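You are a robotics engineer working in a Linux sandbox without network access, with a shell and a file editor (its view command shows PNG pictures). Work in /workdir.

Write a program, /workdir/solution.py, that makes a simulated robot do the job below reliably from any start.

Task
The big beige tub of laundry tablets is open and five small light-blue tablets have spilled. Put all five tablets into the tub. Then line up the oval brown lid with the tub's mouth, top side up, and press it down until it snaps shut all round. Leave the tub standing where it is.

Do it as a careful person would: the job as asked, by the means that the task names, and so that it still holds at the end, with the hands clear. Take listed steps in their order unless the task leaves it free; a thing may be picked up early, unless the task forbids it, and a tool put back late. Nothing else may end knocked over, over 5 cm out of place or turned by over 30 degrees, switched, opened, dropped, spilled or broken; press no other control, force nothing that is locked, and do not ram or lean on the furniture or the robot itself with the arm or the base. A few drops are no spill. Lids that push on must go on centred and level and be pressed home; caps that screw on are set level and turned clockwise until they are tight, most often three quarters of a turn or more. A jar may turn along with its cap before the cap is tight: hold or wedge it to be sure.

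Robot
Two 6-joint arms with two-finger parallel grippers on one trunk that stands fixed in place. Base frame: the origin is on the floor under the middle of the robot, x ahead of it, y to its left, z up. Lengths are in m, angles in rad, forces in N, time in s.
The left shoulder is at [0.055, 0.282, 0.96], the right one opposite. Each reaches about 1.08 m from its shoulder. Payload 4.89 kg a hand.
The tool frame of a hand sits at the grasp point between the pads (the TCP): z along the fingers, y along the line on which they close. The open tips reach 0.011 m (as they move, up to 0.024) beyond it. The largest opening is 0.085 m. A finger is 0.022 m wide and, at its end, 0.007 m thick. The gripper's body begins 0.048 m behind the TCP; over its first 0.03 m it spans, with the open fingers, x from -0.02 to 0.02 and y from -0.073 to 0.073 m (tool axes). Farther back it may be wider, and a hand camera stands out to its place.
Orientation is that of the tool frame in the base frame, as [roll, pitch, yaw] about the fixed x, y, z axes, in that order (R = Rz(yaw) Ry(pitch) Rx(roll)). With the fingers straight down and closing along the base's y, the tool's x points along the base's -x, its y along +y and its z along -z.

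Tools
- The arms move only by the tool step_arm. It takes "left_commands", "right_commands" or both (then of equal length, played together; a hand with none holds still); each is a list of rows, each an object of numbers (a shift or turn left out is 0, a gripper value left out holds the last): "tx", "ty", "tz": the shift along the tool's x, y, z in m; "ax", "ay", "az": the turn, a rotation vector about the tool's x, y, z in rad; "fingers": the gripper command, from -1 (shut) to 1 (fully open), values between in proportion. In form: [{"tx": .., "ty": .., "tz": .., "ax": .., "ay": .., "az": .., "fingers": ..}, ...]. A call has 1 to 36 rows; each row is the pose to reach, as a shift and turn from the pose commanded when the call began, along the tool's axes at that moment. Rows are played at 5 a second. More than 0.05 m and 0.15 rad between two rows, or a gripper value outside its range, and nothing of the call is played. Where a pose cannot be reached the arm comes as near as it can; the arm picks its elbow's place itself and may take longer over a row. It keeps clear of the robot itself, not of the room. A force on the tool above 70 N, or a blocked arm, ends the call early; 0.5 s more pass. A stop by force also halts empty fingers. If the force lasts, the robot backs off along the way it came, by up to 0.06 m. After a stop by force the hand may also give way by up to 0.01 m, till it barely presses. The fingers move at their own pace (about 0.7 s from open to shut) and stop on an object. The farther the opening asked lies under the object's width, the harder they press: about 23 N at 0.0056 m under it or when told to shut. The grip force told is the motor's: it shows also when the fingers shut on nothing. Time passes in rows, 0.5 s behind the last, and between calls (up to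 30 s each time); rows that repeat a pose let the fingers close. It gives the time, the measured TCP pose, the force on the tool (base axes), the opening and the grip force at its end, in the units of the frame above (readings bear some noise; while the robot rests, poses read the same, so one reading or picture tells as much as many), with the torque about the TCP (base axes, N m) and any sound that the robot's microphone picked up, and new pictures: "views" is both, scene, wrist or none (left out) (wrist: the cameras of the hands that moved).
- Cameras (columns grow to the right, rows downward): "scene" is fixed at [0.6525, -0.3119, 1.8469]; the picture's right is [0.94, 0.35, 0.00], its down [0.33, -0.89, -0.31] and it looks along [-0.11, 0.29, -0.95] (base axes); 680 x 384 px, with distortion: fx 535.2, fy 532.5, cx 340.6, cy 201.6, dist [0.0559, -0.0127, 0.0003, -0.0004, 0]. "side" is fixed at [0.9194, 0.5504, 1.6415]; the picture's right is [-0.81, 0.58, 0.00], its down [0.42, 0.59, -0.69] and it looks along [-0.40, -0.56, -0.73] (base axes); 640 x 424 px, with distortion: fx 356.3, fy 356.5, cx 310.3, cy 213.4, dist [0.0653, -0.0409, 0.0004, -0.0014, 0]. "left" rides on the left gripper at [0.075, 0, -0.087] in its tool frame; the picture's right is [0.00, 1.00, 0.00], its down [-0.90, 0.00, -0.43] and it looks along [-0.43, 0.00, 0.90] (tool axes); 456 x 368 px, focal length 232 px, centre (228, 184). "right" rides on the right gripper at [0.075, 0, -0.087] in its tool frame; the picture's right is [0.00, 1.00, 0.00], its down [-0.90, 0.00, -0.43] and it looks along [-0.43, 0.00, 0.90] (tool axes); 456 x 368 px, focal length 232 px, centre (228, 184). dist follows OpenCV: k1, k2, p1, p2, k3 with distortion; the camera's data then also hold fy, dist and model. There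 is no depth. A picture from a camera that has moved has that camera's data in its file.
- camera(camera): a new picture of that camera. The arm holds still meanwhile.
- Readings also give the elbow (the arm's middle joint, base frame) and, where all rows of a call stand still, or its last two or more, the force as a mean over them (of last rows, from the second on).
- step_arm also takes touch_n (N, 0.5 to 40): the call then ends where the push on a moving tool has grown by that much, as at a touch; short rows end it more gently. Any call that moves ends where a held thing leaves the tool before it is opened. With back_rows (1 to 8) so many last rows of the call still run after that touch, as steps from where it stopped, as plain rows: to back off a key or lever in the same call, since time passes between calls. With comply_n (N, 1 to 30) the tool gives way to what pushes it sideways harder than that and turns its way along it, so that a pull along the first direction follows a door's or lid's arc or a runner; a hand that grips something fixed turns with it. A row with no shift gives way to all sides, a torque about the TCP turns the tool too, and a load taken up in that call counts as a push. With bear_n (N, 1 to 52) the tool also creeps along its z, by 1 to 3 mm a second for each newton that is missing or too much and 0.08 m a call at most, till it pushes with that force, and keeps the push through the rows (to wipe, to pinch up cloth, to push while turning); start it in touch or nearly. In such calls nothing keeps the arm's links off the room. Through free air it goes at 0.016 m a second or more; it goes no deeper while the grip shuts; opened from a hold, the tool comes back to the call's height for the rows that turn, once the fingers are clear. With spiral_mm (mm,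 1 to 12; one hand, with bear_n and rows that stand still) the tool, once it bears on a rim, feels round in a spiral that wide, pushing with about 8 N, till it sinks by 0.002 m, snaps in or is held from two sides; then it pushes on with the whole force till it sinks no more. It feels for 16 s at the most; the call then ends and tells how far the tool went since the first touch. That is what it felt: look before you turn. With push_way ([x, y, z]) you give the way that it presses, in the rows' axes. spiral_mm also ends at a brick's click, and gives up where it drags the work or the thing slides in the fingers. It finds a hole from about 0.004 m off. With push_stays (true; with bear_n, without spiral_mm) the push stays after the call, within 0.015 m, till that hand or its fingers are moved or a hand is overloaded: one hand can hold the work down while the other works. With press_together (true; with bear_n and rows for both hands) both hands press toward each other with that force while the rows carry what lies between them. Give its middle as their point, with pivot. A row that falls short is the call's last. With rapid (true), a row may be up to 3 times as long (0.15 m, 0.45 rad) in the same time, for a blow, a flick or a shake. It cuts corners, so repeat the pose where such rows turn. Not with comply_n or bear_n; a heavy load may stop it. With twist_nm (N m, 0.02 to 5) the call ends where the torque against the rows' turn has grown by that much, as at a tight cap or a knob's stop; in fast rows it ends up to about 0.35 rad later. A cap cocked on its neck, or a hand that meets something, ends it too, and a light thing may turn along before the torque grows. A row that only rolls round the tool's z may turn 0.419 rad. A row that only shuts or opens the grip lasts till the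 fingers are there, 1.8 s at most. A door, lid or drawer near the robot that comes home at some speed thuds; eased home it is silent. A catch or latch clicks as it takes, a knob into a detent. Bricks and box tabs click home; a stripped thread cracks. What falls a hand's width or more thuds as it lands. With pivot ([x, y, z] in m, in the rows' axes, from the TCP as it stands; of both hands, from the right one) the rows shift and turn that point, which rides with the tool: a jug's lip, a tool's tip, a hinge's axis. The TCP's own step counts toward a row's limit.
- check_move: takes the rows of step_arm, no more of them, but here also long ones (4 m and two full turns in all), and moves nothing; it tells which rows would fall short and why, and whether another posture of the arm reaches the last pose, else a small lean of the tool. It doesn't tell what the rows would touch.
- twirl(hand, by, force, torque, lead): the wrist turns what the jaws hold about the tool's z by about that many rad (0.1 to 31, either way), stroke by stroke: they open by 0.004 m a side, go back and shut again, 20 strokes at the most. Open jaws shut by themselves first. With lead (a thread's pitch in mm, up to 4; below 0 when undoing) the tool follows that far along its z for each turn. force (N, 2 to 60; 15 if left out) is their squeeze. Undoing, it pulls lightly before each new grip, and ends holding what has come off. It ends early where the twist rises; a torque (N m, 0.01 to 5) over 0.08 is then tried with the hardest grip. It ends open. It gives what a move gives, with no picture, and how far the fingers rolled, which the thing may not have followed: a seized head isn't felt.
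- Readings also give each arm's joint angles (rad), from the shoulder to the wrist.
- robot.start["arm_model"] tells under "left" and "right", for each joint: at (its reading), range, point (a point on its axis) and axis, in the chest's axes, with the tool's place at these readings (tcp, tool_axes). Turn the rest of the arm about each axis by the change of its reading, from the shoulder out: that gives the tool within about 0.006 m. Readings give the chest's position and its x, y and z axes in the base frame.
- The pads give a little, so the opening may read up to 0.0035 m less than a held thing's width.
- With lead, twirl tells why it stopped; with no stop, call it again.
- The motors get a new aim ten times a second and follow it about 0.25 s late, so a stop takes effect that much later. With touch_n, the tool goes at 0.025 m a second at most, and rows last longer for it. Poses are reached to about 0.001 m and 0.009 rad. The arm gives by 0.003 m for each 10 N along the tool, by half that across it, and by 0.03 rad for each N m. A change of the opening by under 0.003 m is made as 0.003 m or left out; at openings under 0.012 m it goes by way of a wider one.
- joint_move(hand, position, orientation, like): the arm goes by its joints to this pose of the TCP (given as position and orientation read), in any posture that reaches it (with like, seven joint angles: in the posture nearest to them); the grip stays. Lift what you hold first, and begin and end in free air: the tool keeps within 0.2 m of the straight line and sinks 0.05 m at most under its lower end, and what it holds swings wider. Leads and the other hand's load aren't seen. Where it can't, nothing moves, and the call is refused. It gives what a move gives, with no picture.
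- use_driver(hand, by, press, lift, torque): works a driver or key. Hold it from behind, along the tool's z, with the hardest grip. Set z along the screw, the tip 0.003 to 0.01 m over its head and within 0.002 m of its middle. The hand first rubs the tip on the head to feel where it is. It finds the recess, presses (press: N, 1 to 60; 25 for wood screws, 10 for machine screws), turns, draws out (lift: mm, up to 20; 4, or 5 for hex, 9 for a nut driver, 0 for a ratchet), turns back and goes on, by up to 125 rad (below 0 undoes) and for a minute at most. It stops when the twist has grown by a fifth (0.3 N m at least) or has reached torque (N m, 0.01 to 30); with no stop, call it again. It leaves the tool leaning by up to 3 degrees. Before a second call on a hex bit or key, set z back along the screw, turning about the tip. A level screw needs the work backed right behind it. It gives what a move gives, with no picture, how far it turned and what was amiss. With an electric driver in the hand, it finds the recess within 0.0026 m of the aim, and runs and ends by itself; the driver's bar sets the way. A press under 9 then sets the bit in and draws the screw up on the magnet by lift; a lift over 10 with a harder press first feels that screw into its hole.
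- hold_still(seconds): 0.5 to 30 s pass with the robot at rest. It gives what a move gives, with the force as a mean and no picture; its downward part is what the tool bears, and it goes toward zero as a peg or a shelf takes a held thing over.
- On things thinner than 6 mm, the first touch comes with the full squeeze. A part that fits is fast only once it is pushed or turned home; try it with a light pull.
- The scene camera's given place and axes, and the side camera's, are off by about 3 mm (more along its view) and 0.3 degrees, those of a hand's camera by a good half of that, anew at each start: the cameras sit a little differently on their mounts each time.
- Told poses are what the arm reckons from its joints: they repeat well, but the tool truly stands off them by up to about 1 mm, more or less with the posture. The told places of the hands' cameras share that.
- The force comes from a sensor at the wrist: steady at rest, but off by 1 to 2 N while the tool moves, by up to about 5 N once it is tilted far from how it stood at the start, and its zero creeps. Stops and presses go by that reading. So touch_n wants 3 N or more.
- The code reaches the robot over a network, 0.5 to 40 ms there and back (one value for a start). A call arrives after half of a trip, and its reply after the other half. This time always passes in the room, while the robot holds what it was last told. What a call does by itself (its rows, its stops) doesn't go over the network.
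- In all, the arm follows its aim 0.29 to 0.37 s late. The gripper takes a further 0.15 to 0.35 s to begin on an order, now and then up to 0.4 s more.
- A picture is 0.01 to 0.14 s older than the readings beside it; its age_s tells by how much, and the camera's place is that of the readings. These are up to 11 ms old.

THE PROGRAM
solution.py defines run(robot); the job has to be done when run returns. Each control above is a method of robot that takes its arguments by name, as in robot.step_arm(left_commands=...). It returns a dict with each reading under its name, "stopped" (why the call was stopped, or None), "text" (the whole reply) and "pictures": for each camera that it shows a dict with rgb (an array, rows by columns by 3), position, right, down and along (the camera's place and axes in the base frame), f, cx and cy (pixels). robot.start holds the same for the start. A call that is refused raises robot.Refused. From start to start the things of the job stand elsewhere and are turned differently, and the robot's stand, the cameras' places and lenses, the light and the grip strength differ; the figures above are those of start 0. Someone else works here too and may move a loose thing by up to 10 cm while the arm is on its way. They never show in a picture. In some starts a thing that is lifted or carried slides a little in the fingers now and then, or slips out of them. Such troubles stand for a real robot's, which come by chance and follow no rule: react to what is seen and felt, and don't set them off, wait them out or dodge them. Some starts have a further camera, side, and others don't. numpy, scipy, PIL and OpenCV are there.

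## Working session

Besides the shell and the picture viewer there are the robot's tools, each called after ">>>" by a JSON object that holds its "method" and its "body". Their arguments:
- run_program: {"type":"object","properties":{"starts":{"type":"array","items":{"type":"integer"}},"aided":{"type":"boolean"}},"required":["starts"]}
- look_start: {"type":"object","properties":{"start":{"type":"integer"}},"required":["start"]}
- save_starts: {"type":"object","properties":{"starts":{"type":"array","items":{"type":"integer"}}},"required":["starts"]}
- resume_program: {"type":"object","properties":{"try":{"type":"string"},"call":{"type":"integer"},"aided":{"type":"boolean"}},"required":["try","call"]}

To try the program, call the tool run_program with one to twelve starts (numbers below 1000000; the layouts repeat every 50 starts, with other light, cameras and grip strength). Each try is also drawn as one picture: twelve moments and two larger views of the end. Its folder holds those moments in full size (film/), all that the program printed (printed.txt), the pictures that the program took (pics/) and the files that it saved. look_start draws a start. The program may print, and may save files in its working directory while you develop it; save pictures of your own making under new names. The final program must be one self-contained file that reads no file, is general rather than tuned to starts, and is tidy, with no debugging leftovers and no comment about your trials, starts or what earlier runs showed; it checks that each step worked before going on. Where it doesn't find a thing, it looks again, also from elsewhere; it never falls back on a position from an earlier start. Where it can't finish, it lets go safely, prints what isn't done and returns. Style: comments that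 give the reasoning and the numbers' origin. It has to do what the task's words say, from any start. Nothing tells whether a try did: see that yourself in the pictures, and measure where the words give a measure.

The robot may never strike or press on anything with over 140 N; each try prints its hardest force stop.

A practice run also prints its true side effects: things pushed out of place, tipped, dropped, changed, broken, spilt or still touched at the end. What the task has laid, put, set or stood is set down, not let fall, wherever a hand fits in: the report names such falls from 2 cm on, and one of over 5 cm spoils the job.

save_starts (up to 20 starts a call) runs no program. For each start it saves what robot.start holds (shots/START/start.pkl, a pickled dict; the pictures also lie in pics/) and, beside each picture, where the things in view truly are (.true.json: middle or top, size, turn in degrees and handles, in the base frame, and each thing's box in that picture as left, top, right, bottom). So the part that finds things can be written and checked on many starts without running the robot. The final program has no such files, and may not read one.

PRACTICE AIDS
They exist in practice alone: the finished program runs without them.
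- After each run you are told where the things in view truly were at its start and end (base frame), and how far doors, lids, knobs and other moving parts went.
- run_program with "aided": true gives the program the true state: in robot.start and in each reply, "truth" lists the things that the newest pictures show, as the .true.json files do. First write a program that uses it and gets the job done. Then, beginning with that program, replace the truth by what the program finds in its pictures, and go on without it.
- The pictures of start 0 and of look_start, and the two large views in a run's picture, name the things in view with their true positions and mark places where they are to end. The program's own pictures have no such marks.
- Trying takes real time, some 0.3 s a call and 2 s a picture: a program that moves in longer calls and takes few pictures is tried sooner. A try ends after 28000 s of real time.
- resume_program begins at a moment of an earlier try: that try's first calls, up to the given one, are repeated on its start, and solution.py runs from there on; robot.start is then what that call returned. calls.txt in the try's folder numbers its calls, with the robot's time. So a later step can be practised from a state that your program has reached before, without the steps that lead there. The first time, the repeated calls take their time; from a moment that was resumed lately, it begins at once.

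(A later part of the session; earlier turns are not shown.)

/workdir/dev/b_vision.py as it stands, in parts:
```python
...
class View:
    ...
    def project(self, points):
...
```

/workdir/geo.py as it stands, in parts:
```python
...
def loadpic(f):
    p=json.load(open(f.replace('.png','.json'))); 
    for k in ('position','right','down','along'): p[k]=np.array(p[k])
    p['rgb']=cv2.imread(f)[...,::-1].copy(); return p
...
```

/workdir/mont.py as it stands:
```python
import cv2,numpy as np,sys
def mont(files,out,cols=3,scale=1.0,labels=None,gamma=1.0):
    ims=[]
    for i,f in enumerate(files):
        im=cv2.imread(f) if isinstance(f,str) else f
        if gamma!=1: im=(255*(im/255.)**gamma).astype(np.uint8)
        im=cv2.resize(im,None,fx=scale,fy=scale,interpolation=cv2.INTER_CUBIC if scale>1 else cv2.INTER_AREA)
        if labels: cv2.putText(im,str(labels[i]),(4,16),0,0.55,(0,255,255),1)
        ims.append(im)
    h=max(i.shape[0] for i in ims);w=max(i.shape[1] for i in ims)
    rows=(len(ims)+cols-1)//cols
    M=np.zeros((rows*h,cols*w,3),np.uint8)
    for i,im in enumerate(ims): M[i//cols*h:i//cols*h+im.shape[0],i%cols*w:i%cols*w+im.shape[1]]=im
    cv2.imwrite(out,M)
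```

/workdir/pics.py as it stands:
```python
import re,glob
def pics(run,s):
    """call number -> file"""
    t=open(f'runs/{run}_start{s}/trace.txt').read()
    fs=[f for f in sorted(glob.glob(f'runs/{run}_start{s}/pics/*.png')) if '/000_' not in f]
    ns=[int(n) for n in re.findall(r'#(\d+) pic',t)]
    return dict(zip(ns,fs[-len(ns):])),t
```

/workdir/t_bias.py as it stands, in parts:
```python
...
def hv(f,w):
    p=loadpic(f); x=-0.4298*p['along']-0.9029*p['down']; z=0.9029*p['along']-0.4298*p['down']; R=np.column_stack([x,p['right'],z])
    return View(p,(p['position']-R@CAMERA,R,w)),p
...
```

```bash
cd /workdir && cmp solution.py final_1.py && ls runs/029_start1017 runs/029_start1017/pics | head -60; head -c 1200 runs/029_start1017/calls.txt; echo; tail -22 runs/029_start1017/calls.txt | cut -c1-220; for d in runs/029_start*; do echo "$d: $(grep -c -i snap $d/calls.txt) snap lines; printed: $(cat $d/printed.txt | tr '\n' '|')"; done; python chk.py 029
```

```text
runs/029_start1017:
calls.txt
film
film.png
pics
printed.txt
solution.py

runs/029_start1017/pics:
000_left.json
000_left.png
000_right.json
000_right.png
000_scene.json
000_scene.png
000_side.json
000_side.png
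003_scene.json
003_scene.png
004_right.json
004_right.png
005_left.json
005_left.png
006_side.json
006_side.png
010_left.json
010_left.png
017_left.json
017_left.png
025_left.json
025_left.png
032_left.json
032_left.png
040_left.json
040_left.png
047_left.json
047_left.png
055_left.json
055_left.png
062_left.json
062_left.png
070_left.json
070_left.png
076_left.json
076_left.png
084_scene.json
084_scene.png
085_right.json
085_right.png
086_left.json
086_left.png
087_side.json
087_side.png
089_right.json
089_right.png
092_right.json
092_right.png
101_right.json
101_right.png
103_right.json
1 2.1 s step_arm
2 4.0 s step_arm
3 4.0 s camera
4 4.0 s camera
5 4.1 s camera
6 4.1 s camera
7 10.1 s step_arm
8 13.3 s step_arm
9 13.4 s camera
10 18.0 s step_arm
11 19.6 s step_arm
12 21.9 s step_arm
13 25.9 s step_arm
14 25.9 s camera
15 31.2 s step_arm
16 32.7 s step_arm
17 34.8 s step_arm
18 36.3 s step_arm
19 40.3 s step_arm
20 40.4 s camera
21 45.0 s step_arm
22 46.7 s step_arm
23 48.9 s step_arm
24 54.9 s step_arm
25 54.9 s camera
26 60.3 s step_arm
27 61.8 s step_arm
28 63.9 s step_arm
29 65.4 s step_arm
30 68.7 s step_arm
31 68.7 s camera
32 73.4 s step_arm
33 75.1 s step_arm
34 77.3 s step_arm
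35 80.7 s step_arm
36 80.7 s camera
37 86.2 s step_arm
38 87.6 s step_arm
39 89.7 s step_arm
40 91.2 s step_arm
41 94.5 s step_arm
42 94.5 s camera
43 98.9 s step_arm
44 100.5 s step_arm
45 102.8 s step_arm
46 107.2 s step_arm
47 107.2 s camera
48 112.7 s step_arm
49 114.1 s step_arm
50 116.2 s step_arm
51 117.7 s step_arm
52 121.4 s step_arm
53 121.5 s camera
54 125.8 s step_arm
55 127.5 s step_arm
56 129.7 s step_arm
57 134.3 s step_arm
58 134.4 s camera
59 139.8 s step_arm
60 141.3 s step_arm
61 143.3 s step_arm
62 147.4 s step_arm
63 149.3 s step_arm
64 149.3 s camera
65 149.4
98 204.1 s step_arm
99 205.6 s step_arm
100 207.1 s step_arm
101 208.1 s step_arm
102 209.2 s step_arm
103 210.3 s step_arm
104 211.3 s step_arm
105 212.4 s step_arm
106 215.2 s step_arm
107 216.3 s step_arm
108 218.4 s step_arm
109 219.9 s step_arm
110 220.9 s step_arm
111 222.0 s step_arm
112 223.1 s step_arm
113 224.1 s step_arm
114 225.2 s step_arm
115 228.1 s step_arm
116 229.9 s step_arm
117 231.0 s step_arm
118 231.0 s camera
119 234.5 s step_arm
runs/029_start1017: 0 snap lines; printed: 
runs/029_start1123: 0 snap lines; printed: Trying again: the fingers missed a tablet.|
runs/029_start1231: 0 snap lines; printed: Trying again: the fingers missed a tablet.|
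runs/029_start1338: 0 snap lines; printed: 
runs/029_start1444: 0 snap lines; printed: Trying again: the fingers missed a tablet.|Trying again: the lid slipped out of the fingers.|
runs/029_start1549: 0 snap lines; printed: Trying again: the tablet slipped out of the fingers.|
runs/029_start1602: 0 snap lines; printed: 
runs/029_start1707: 0 snap lines; printed: 
runs/029_start1813: 0 snap lines; printed: 
runs/029_start1926: 0 snap lines; printed: 
runs/029_start2035: 0 snap lines; printed: Trying again: the tablet slipped out of the fingers.|
runs/029_start2100: 0 snap lines; printed: Trying again: the fingers missed a tablet.|
1017 no trace FileNotFoundError
1123 no trace FileNotFoundError
1231 no trace FileNotFoundError
1338 no trace FileNotFoundError
1444 no trace FileNotFoundError
1549 no trace FileNotFoundError
1602 no trace FileNotFoundError
1707 no trace FileNotFoundError
1813 no trace FileNotFoundError
1926 no trace FileNotFoundError
2035 no trace FileNotFoundError
2100 no trace FileNotFoundError
```

View /workdir/m.png

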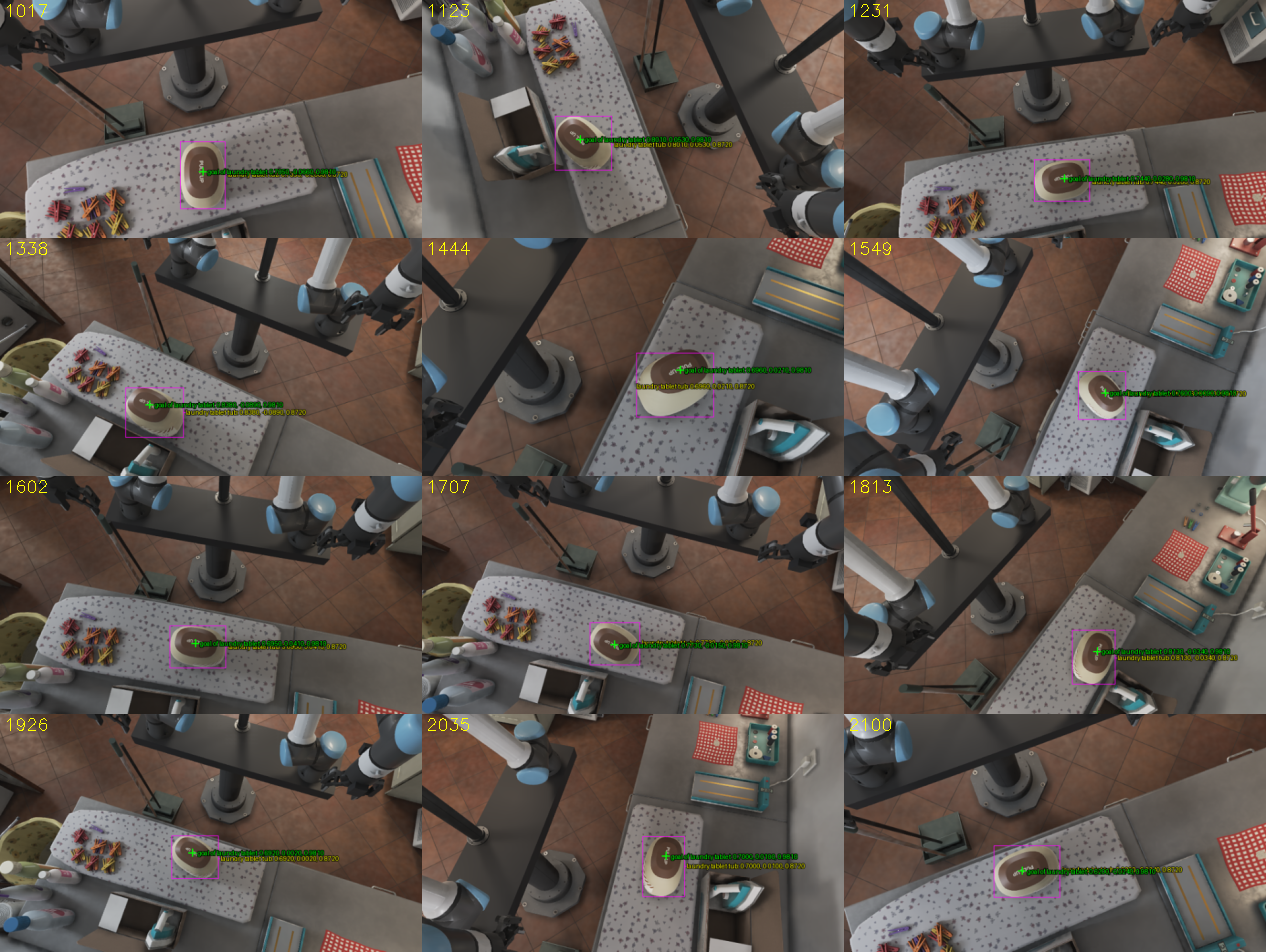

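```bash
cd /workdir && cat > chk2.py <<'E'
import sys,glob,json,os,re,cv2,numpy as np
from mont import mont
from geo import loadpic
ims=[];ls=[]
for d in sorted(glob.glob(f'runs/{sys.argv[1]}_start*'),key=lambda d:int(d.split('start')[1])):
    s=d.split('start')[1]
    fs=[f for f in sorted(glob.glob(d+'/pics/*.png')) if re.search('left|right',f)]
    last=fs[-1]; P=loadpic(last)
    # the look into the mouth was taken from the same pose as the last look at the lid
    same=[f for f in fs if f.split('_')[-1]==last.split('_')[-1] and np.linalg.norm(loadpic(f)['position']-P['position'])<0.02]
    for f,l in ((same[0],'mouth'),(last,'end')):
        im=cv2.imread(f)[20:320,110:350]
        ims.append((255*(im/255.)**(0.55 if l=='mouth' else 0.8)).astype(np.uint8)); ls.append(f'{s} {l}')
mont(ims,'m2.png',cols=6,labels=ls,scale=1.1)
E
python chk2.py 029
```

```text
(no output)
```

View /workdir/m2.png

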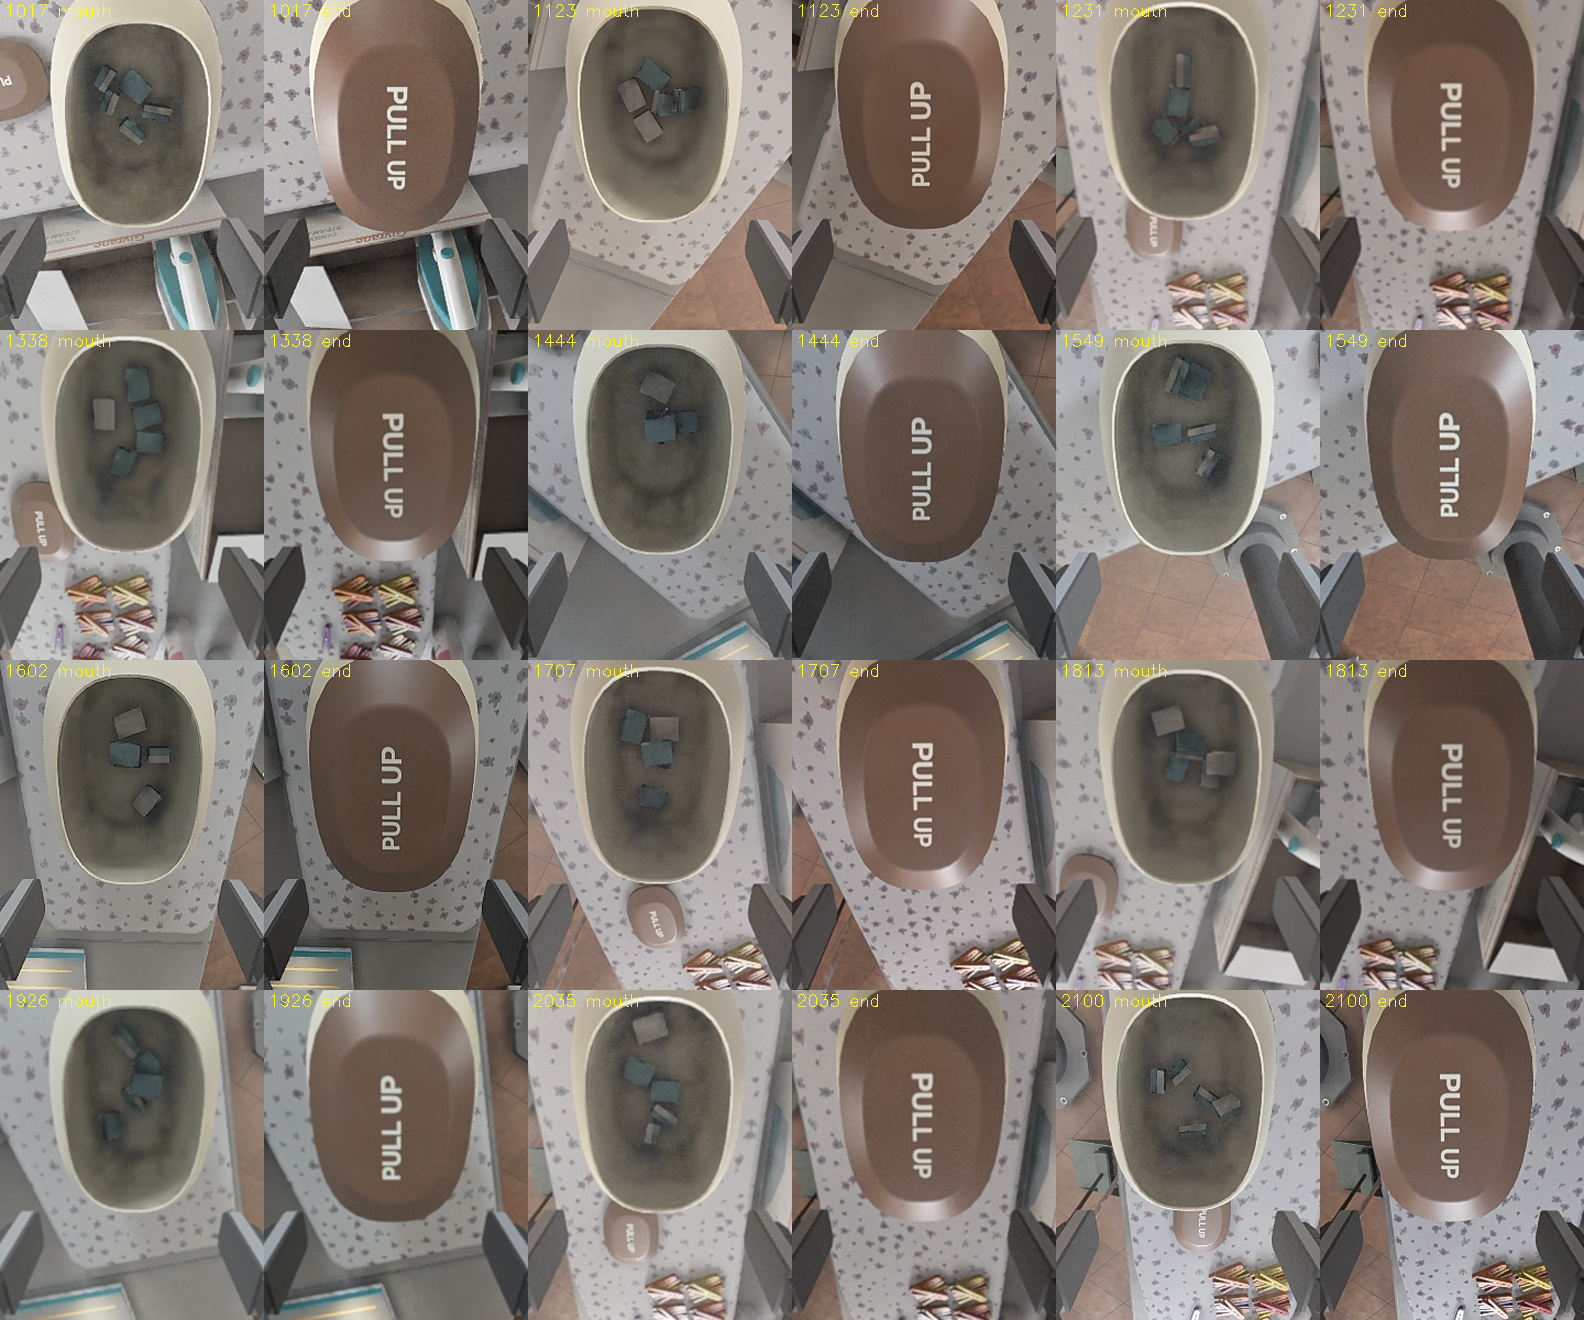

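```bash
cd /workdir && cat > chk3.py <<'E'
import sys,glob,re,cv2,numpy as np
from mont import mont
from geo import loadpic
from t_bias import hv
run=sys.argv[1]; tubs={'1444':(0.696,0.021),'1602':(0.695,0.042),'1707':(0.773,-0.015)}
ims=[];ls=[];N=7
for s,(x,y) in tubs.items():
    row=[]
    for f in sorted(glob.glob(f'runs/{run}_start{s}/pics/*.png')):
        if not re.search('left|right',f): continue
        v,p=hv(f,0.085); e=p['position']
        c=np.array([x,y,0.78]); t=(e[2]-0.978)/(e[2]-0.78); q=e+t*(c-e)
        if e[2]>1.0 and np.hypot(q[0]-x,q[1]-y)<0.05 and e[2]<1.25:
            u=v.project(c).astype(int); im=cv2.copyMakeBorder(cv2.imread(f),80,80,80,80,0)[u[1]:u[1]+160,u[0]:u[0]+160]
            if np.median(im[60:100,60:100,2].astype(float)/(im[60:100,60:100,1]+1.))>1.3: continue
            row.append(((255*np.clip(im/np.percentile(im[40:120,40:120],99.5),0,1)**0.9).astype(np.uint8),f'{s} {f.split("/")[-1][:-4]}'))
    print(s,[l for _,l in row])
    row=row[-N:]; row+=[(np.zeros((160,160,3),np.uint8),'')]*(N-len(row))
    ims+=[r[0] for r in row]; ls+=[r[1] for r in row]
mont(ims,'m2.png',cols=N,labels=ls,scale=1.7)
E
python chk3.py 029
```

```text
1444 ['1444 017_left', '1444 032_left', '1444 062_left', '1444 076_left', '1444 090_left', '1444 103_right', '1444 127_right', '1444 135_right', '1444 137_right', '1444 143_right', '1444 170_right']
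1602 ['1602 017_left', '1602 033_left', '1602 048_left', '1602 063_left', '1602 077_left', '1602 090_right', '1602 102_right', '1602 104_right', '1602 110_right', '1602 136_right']
1707 ['1707 017_left', '1707 032_left', '1707 047_left', '1707 062_left', '1707 076_left', '1707 089_right', '1707 110_right']
```

View /workdir/m2.png

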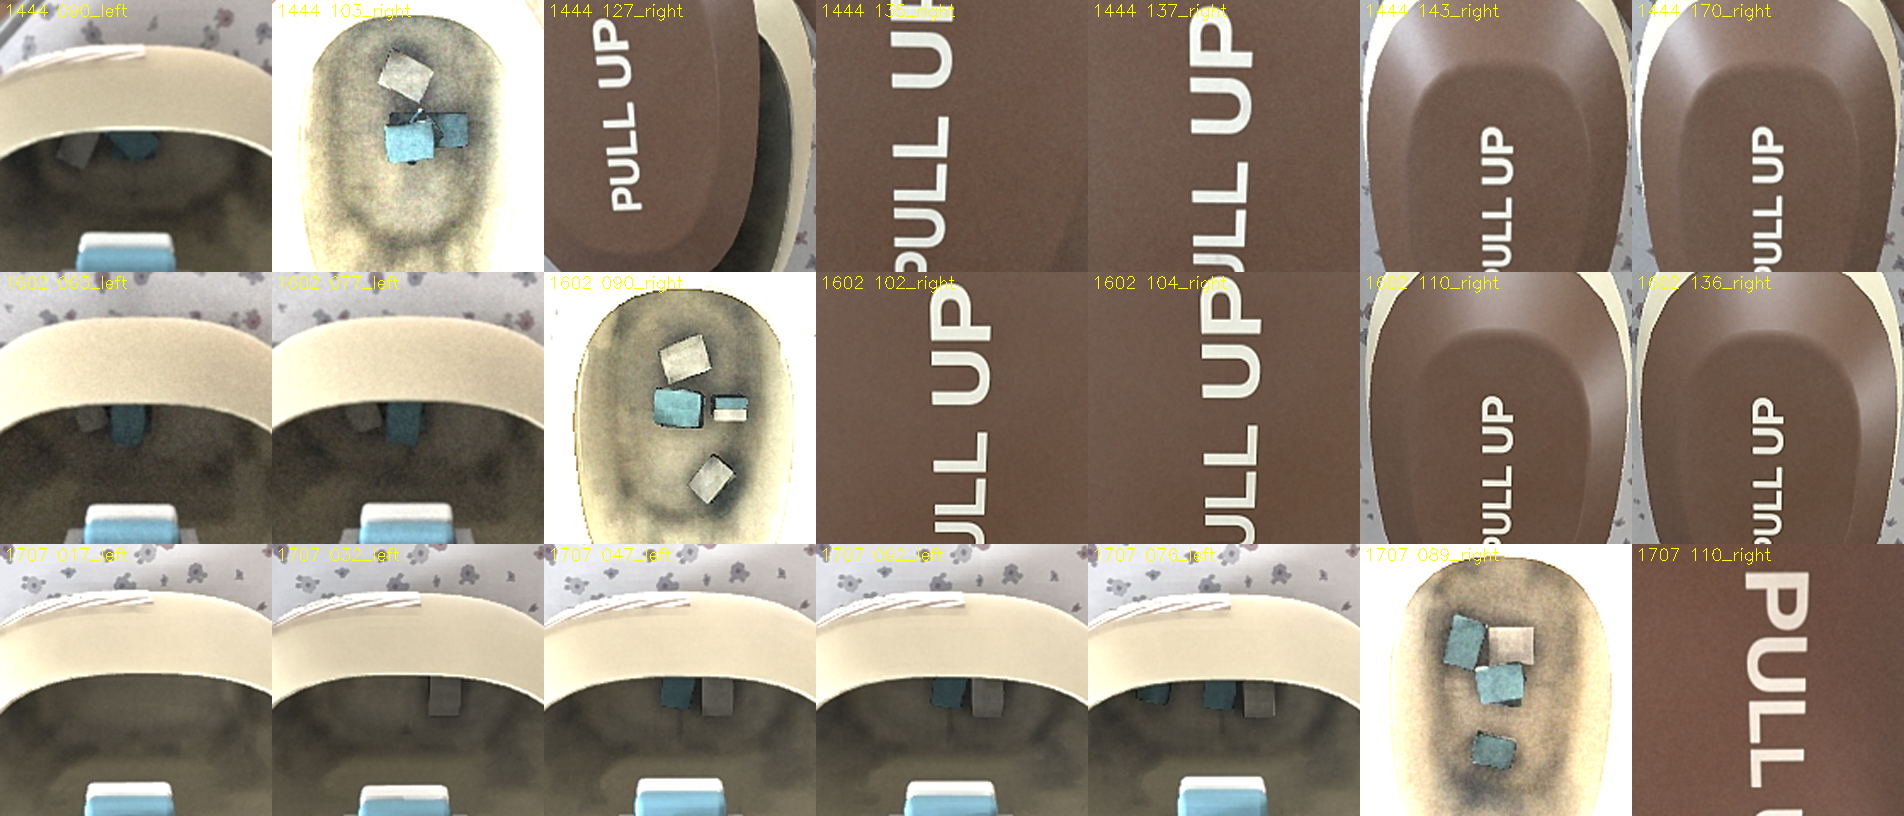

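```bash
cd /workdir && cat > chk4.py <<'E'
import cv2,numpy as np
from mont import mont
from t_bias import hv
ims=[];ls=[]
for s,xy,held,m in (('1444',(0.696,0.021),'017 032 062 076 090','103'),('1602',(0.695,0.042),'017 033 048 063 077','090')):
    for n in held.split():
        ims.append(cv2.imread(f'runs/029_start{s}/pics/{n}_left.png')[50:350,78:378]); ls.append(f'{s} {n}')
    f=f'runs/029_start{s}/pics/{m}_right.png'; v,p=hv(f,0.085); u=v.project(np.array([*xy,0.78])).astype(int)
    im=cv2.imread(f)[u[1]-30:u[1]+30,u[0]-30:u[0]+30]
    ims.append(cv2.resize((255*np.clip(im/np.percentile(im,99.7),0,1)).astype(np.uint8),(300,300),interpolation=cv2.INTER_CUBIC)); ls.append(f'{s} pile')
mont(ims,'m2.png',cols=6,labels=ls,scale=1.0)
E
python chk4.py; cmp solution.py runs/029_start2100/solution.py && echo same
```

```text
same
```

View /workdir/m2.png

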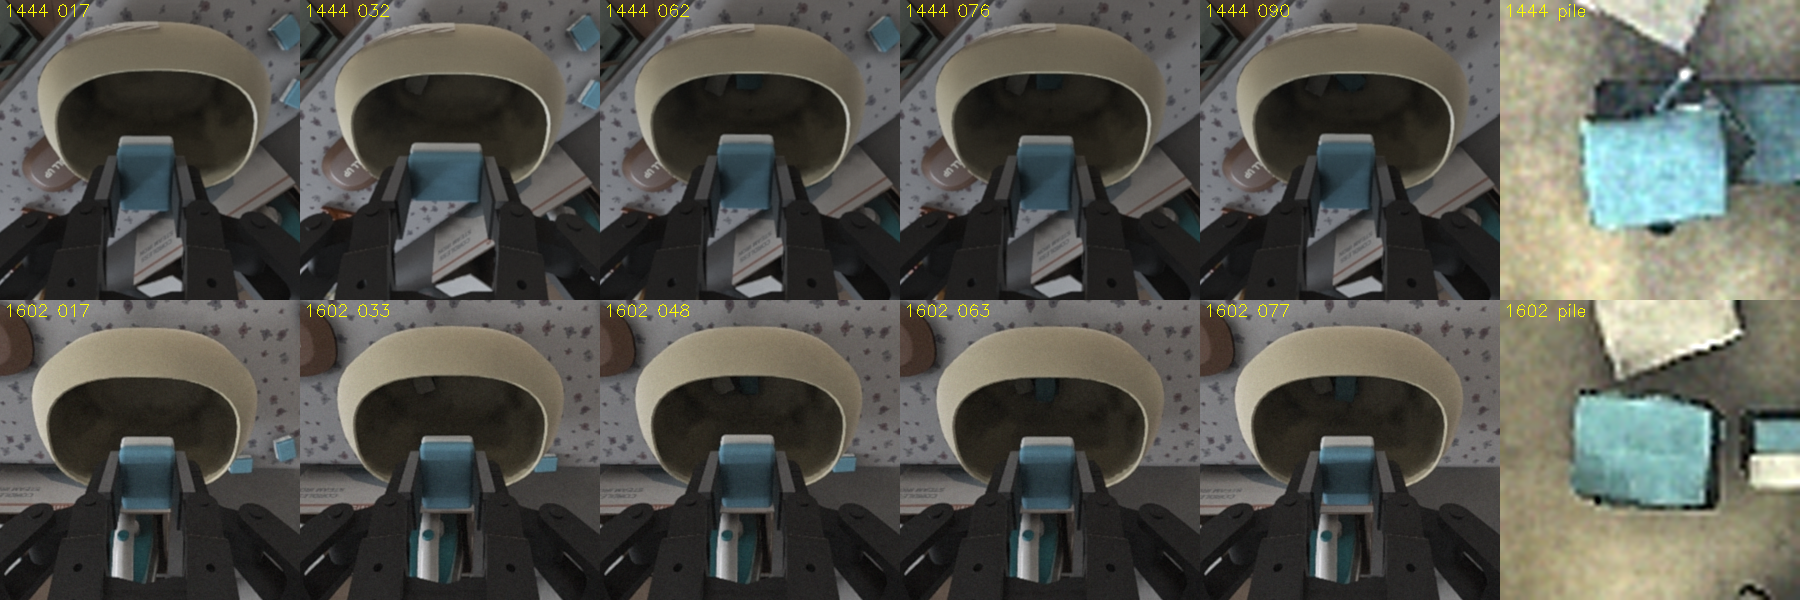

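```bash
cd /workdir && cat > chk5.py <<'E'
import cv2,glob,re,numpy as np
from mont import mont
ims=[];ls=[]
for s in ('1123','1231','1444','2100'):
    fs=sorted(glob.glob(f'runs/029_start{s}/pics/*.png'))
    sc=[i for i,f in enumerate(fs) if 'scene' in f]
    k=sc[2]                       # the look round that follows the miss
    after=[f for f in fs[k+4:] if re.search('left|right',f)][0]
    for f,l in ((fs[sc[1]],'start'),(fs[k-1],'before miss'),(fs[k],'after miss'),(after,'next look')):
        im=cv2.imread(f); ims.append(cv2.resize(im,None,fx=300/im.shape[0],fy=300/im.shape[0])); ls.append(f'{s} {l} {f.split("/")[-1][:-4]}')
mont(ims,'m2.png',cols=4,labels=ls,scale=0.9,gamma=0.8)
E
python chk5.py
```

```text
(no output)
```

View /workdir/m2.png

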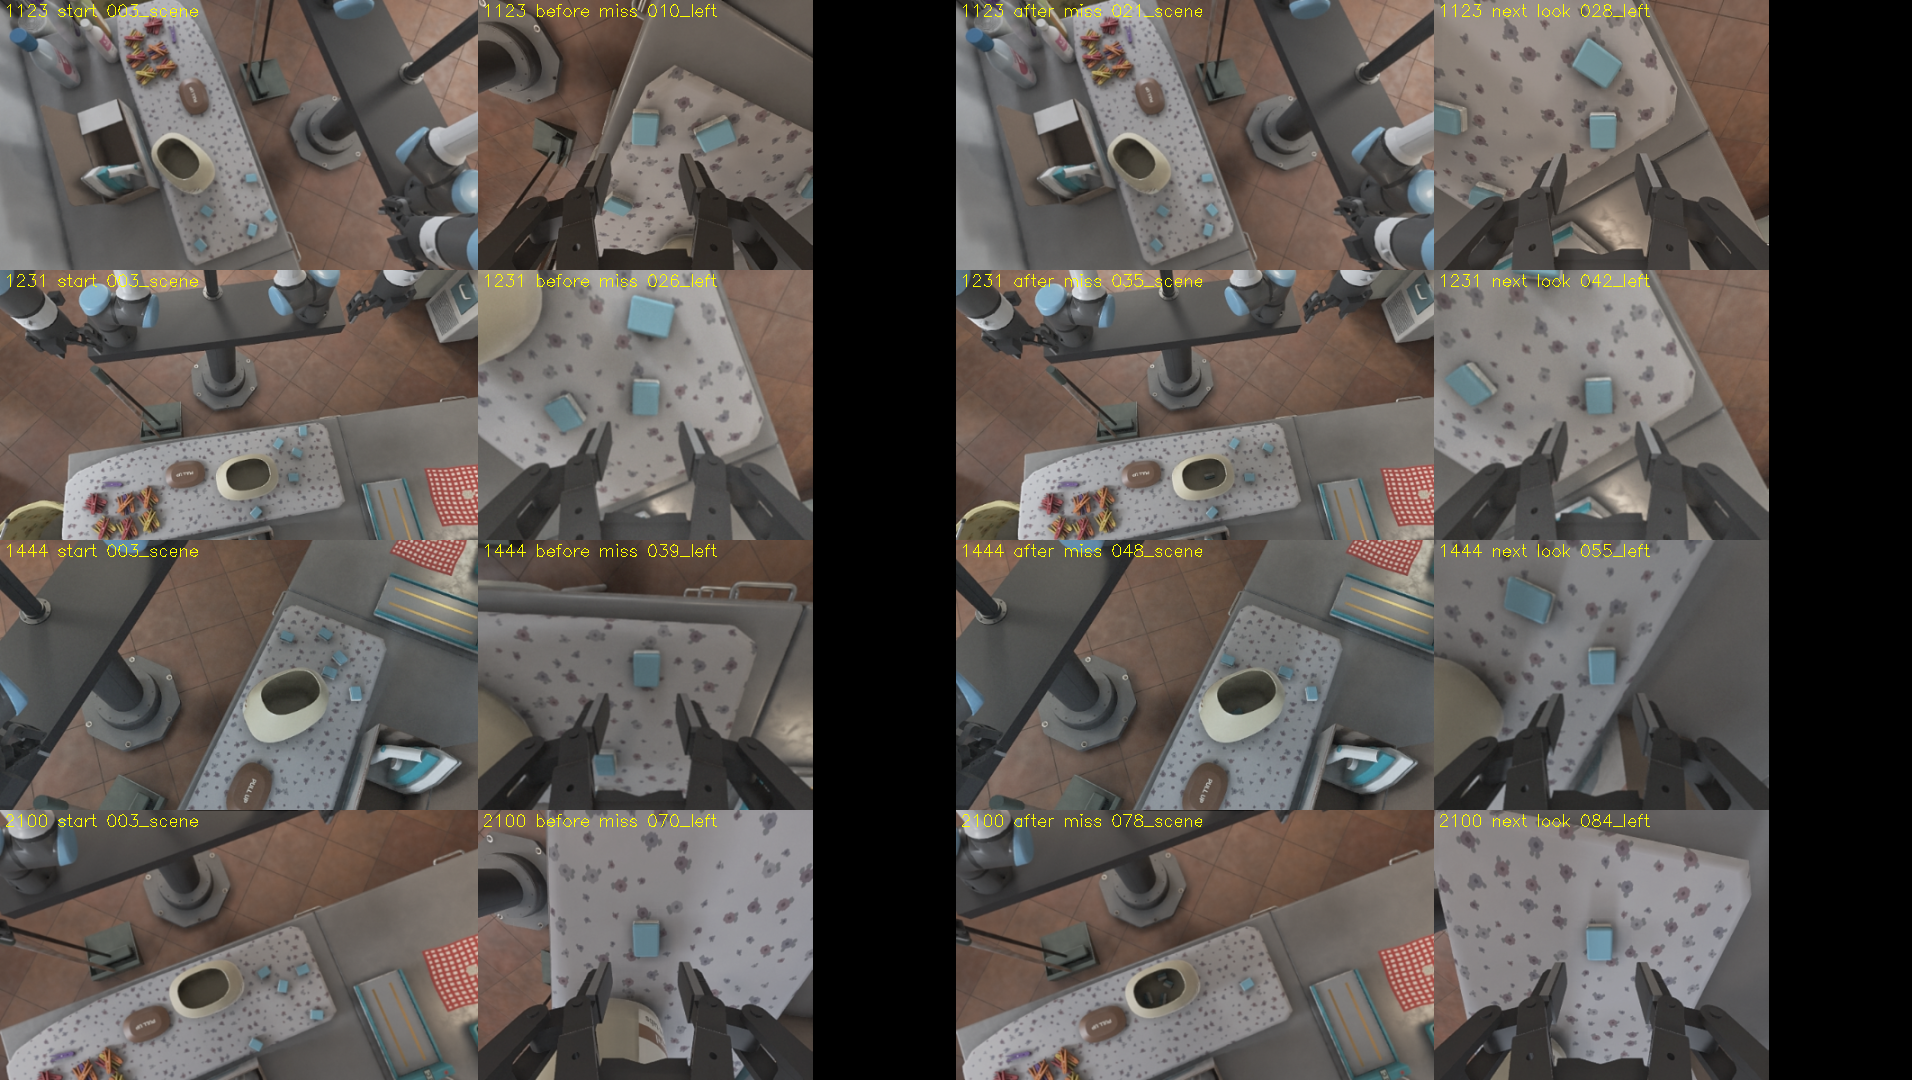

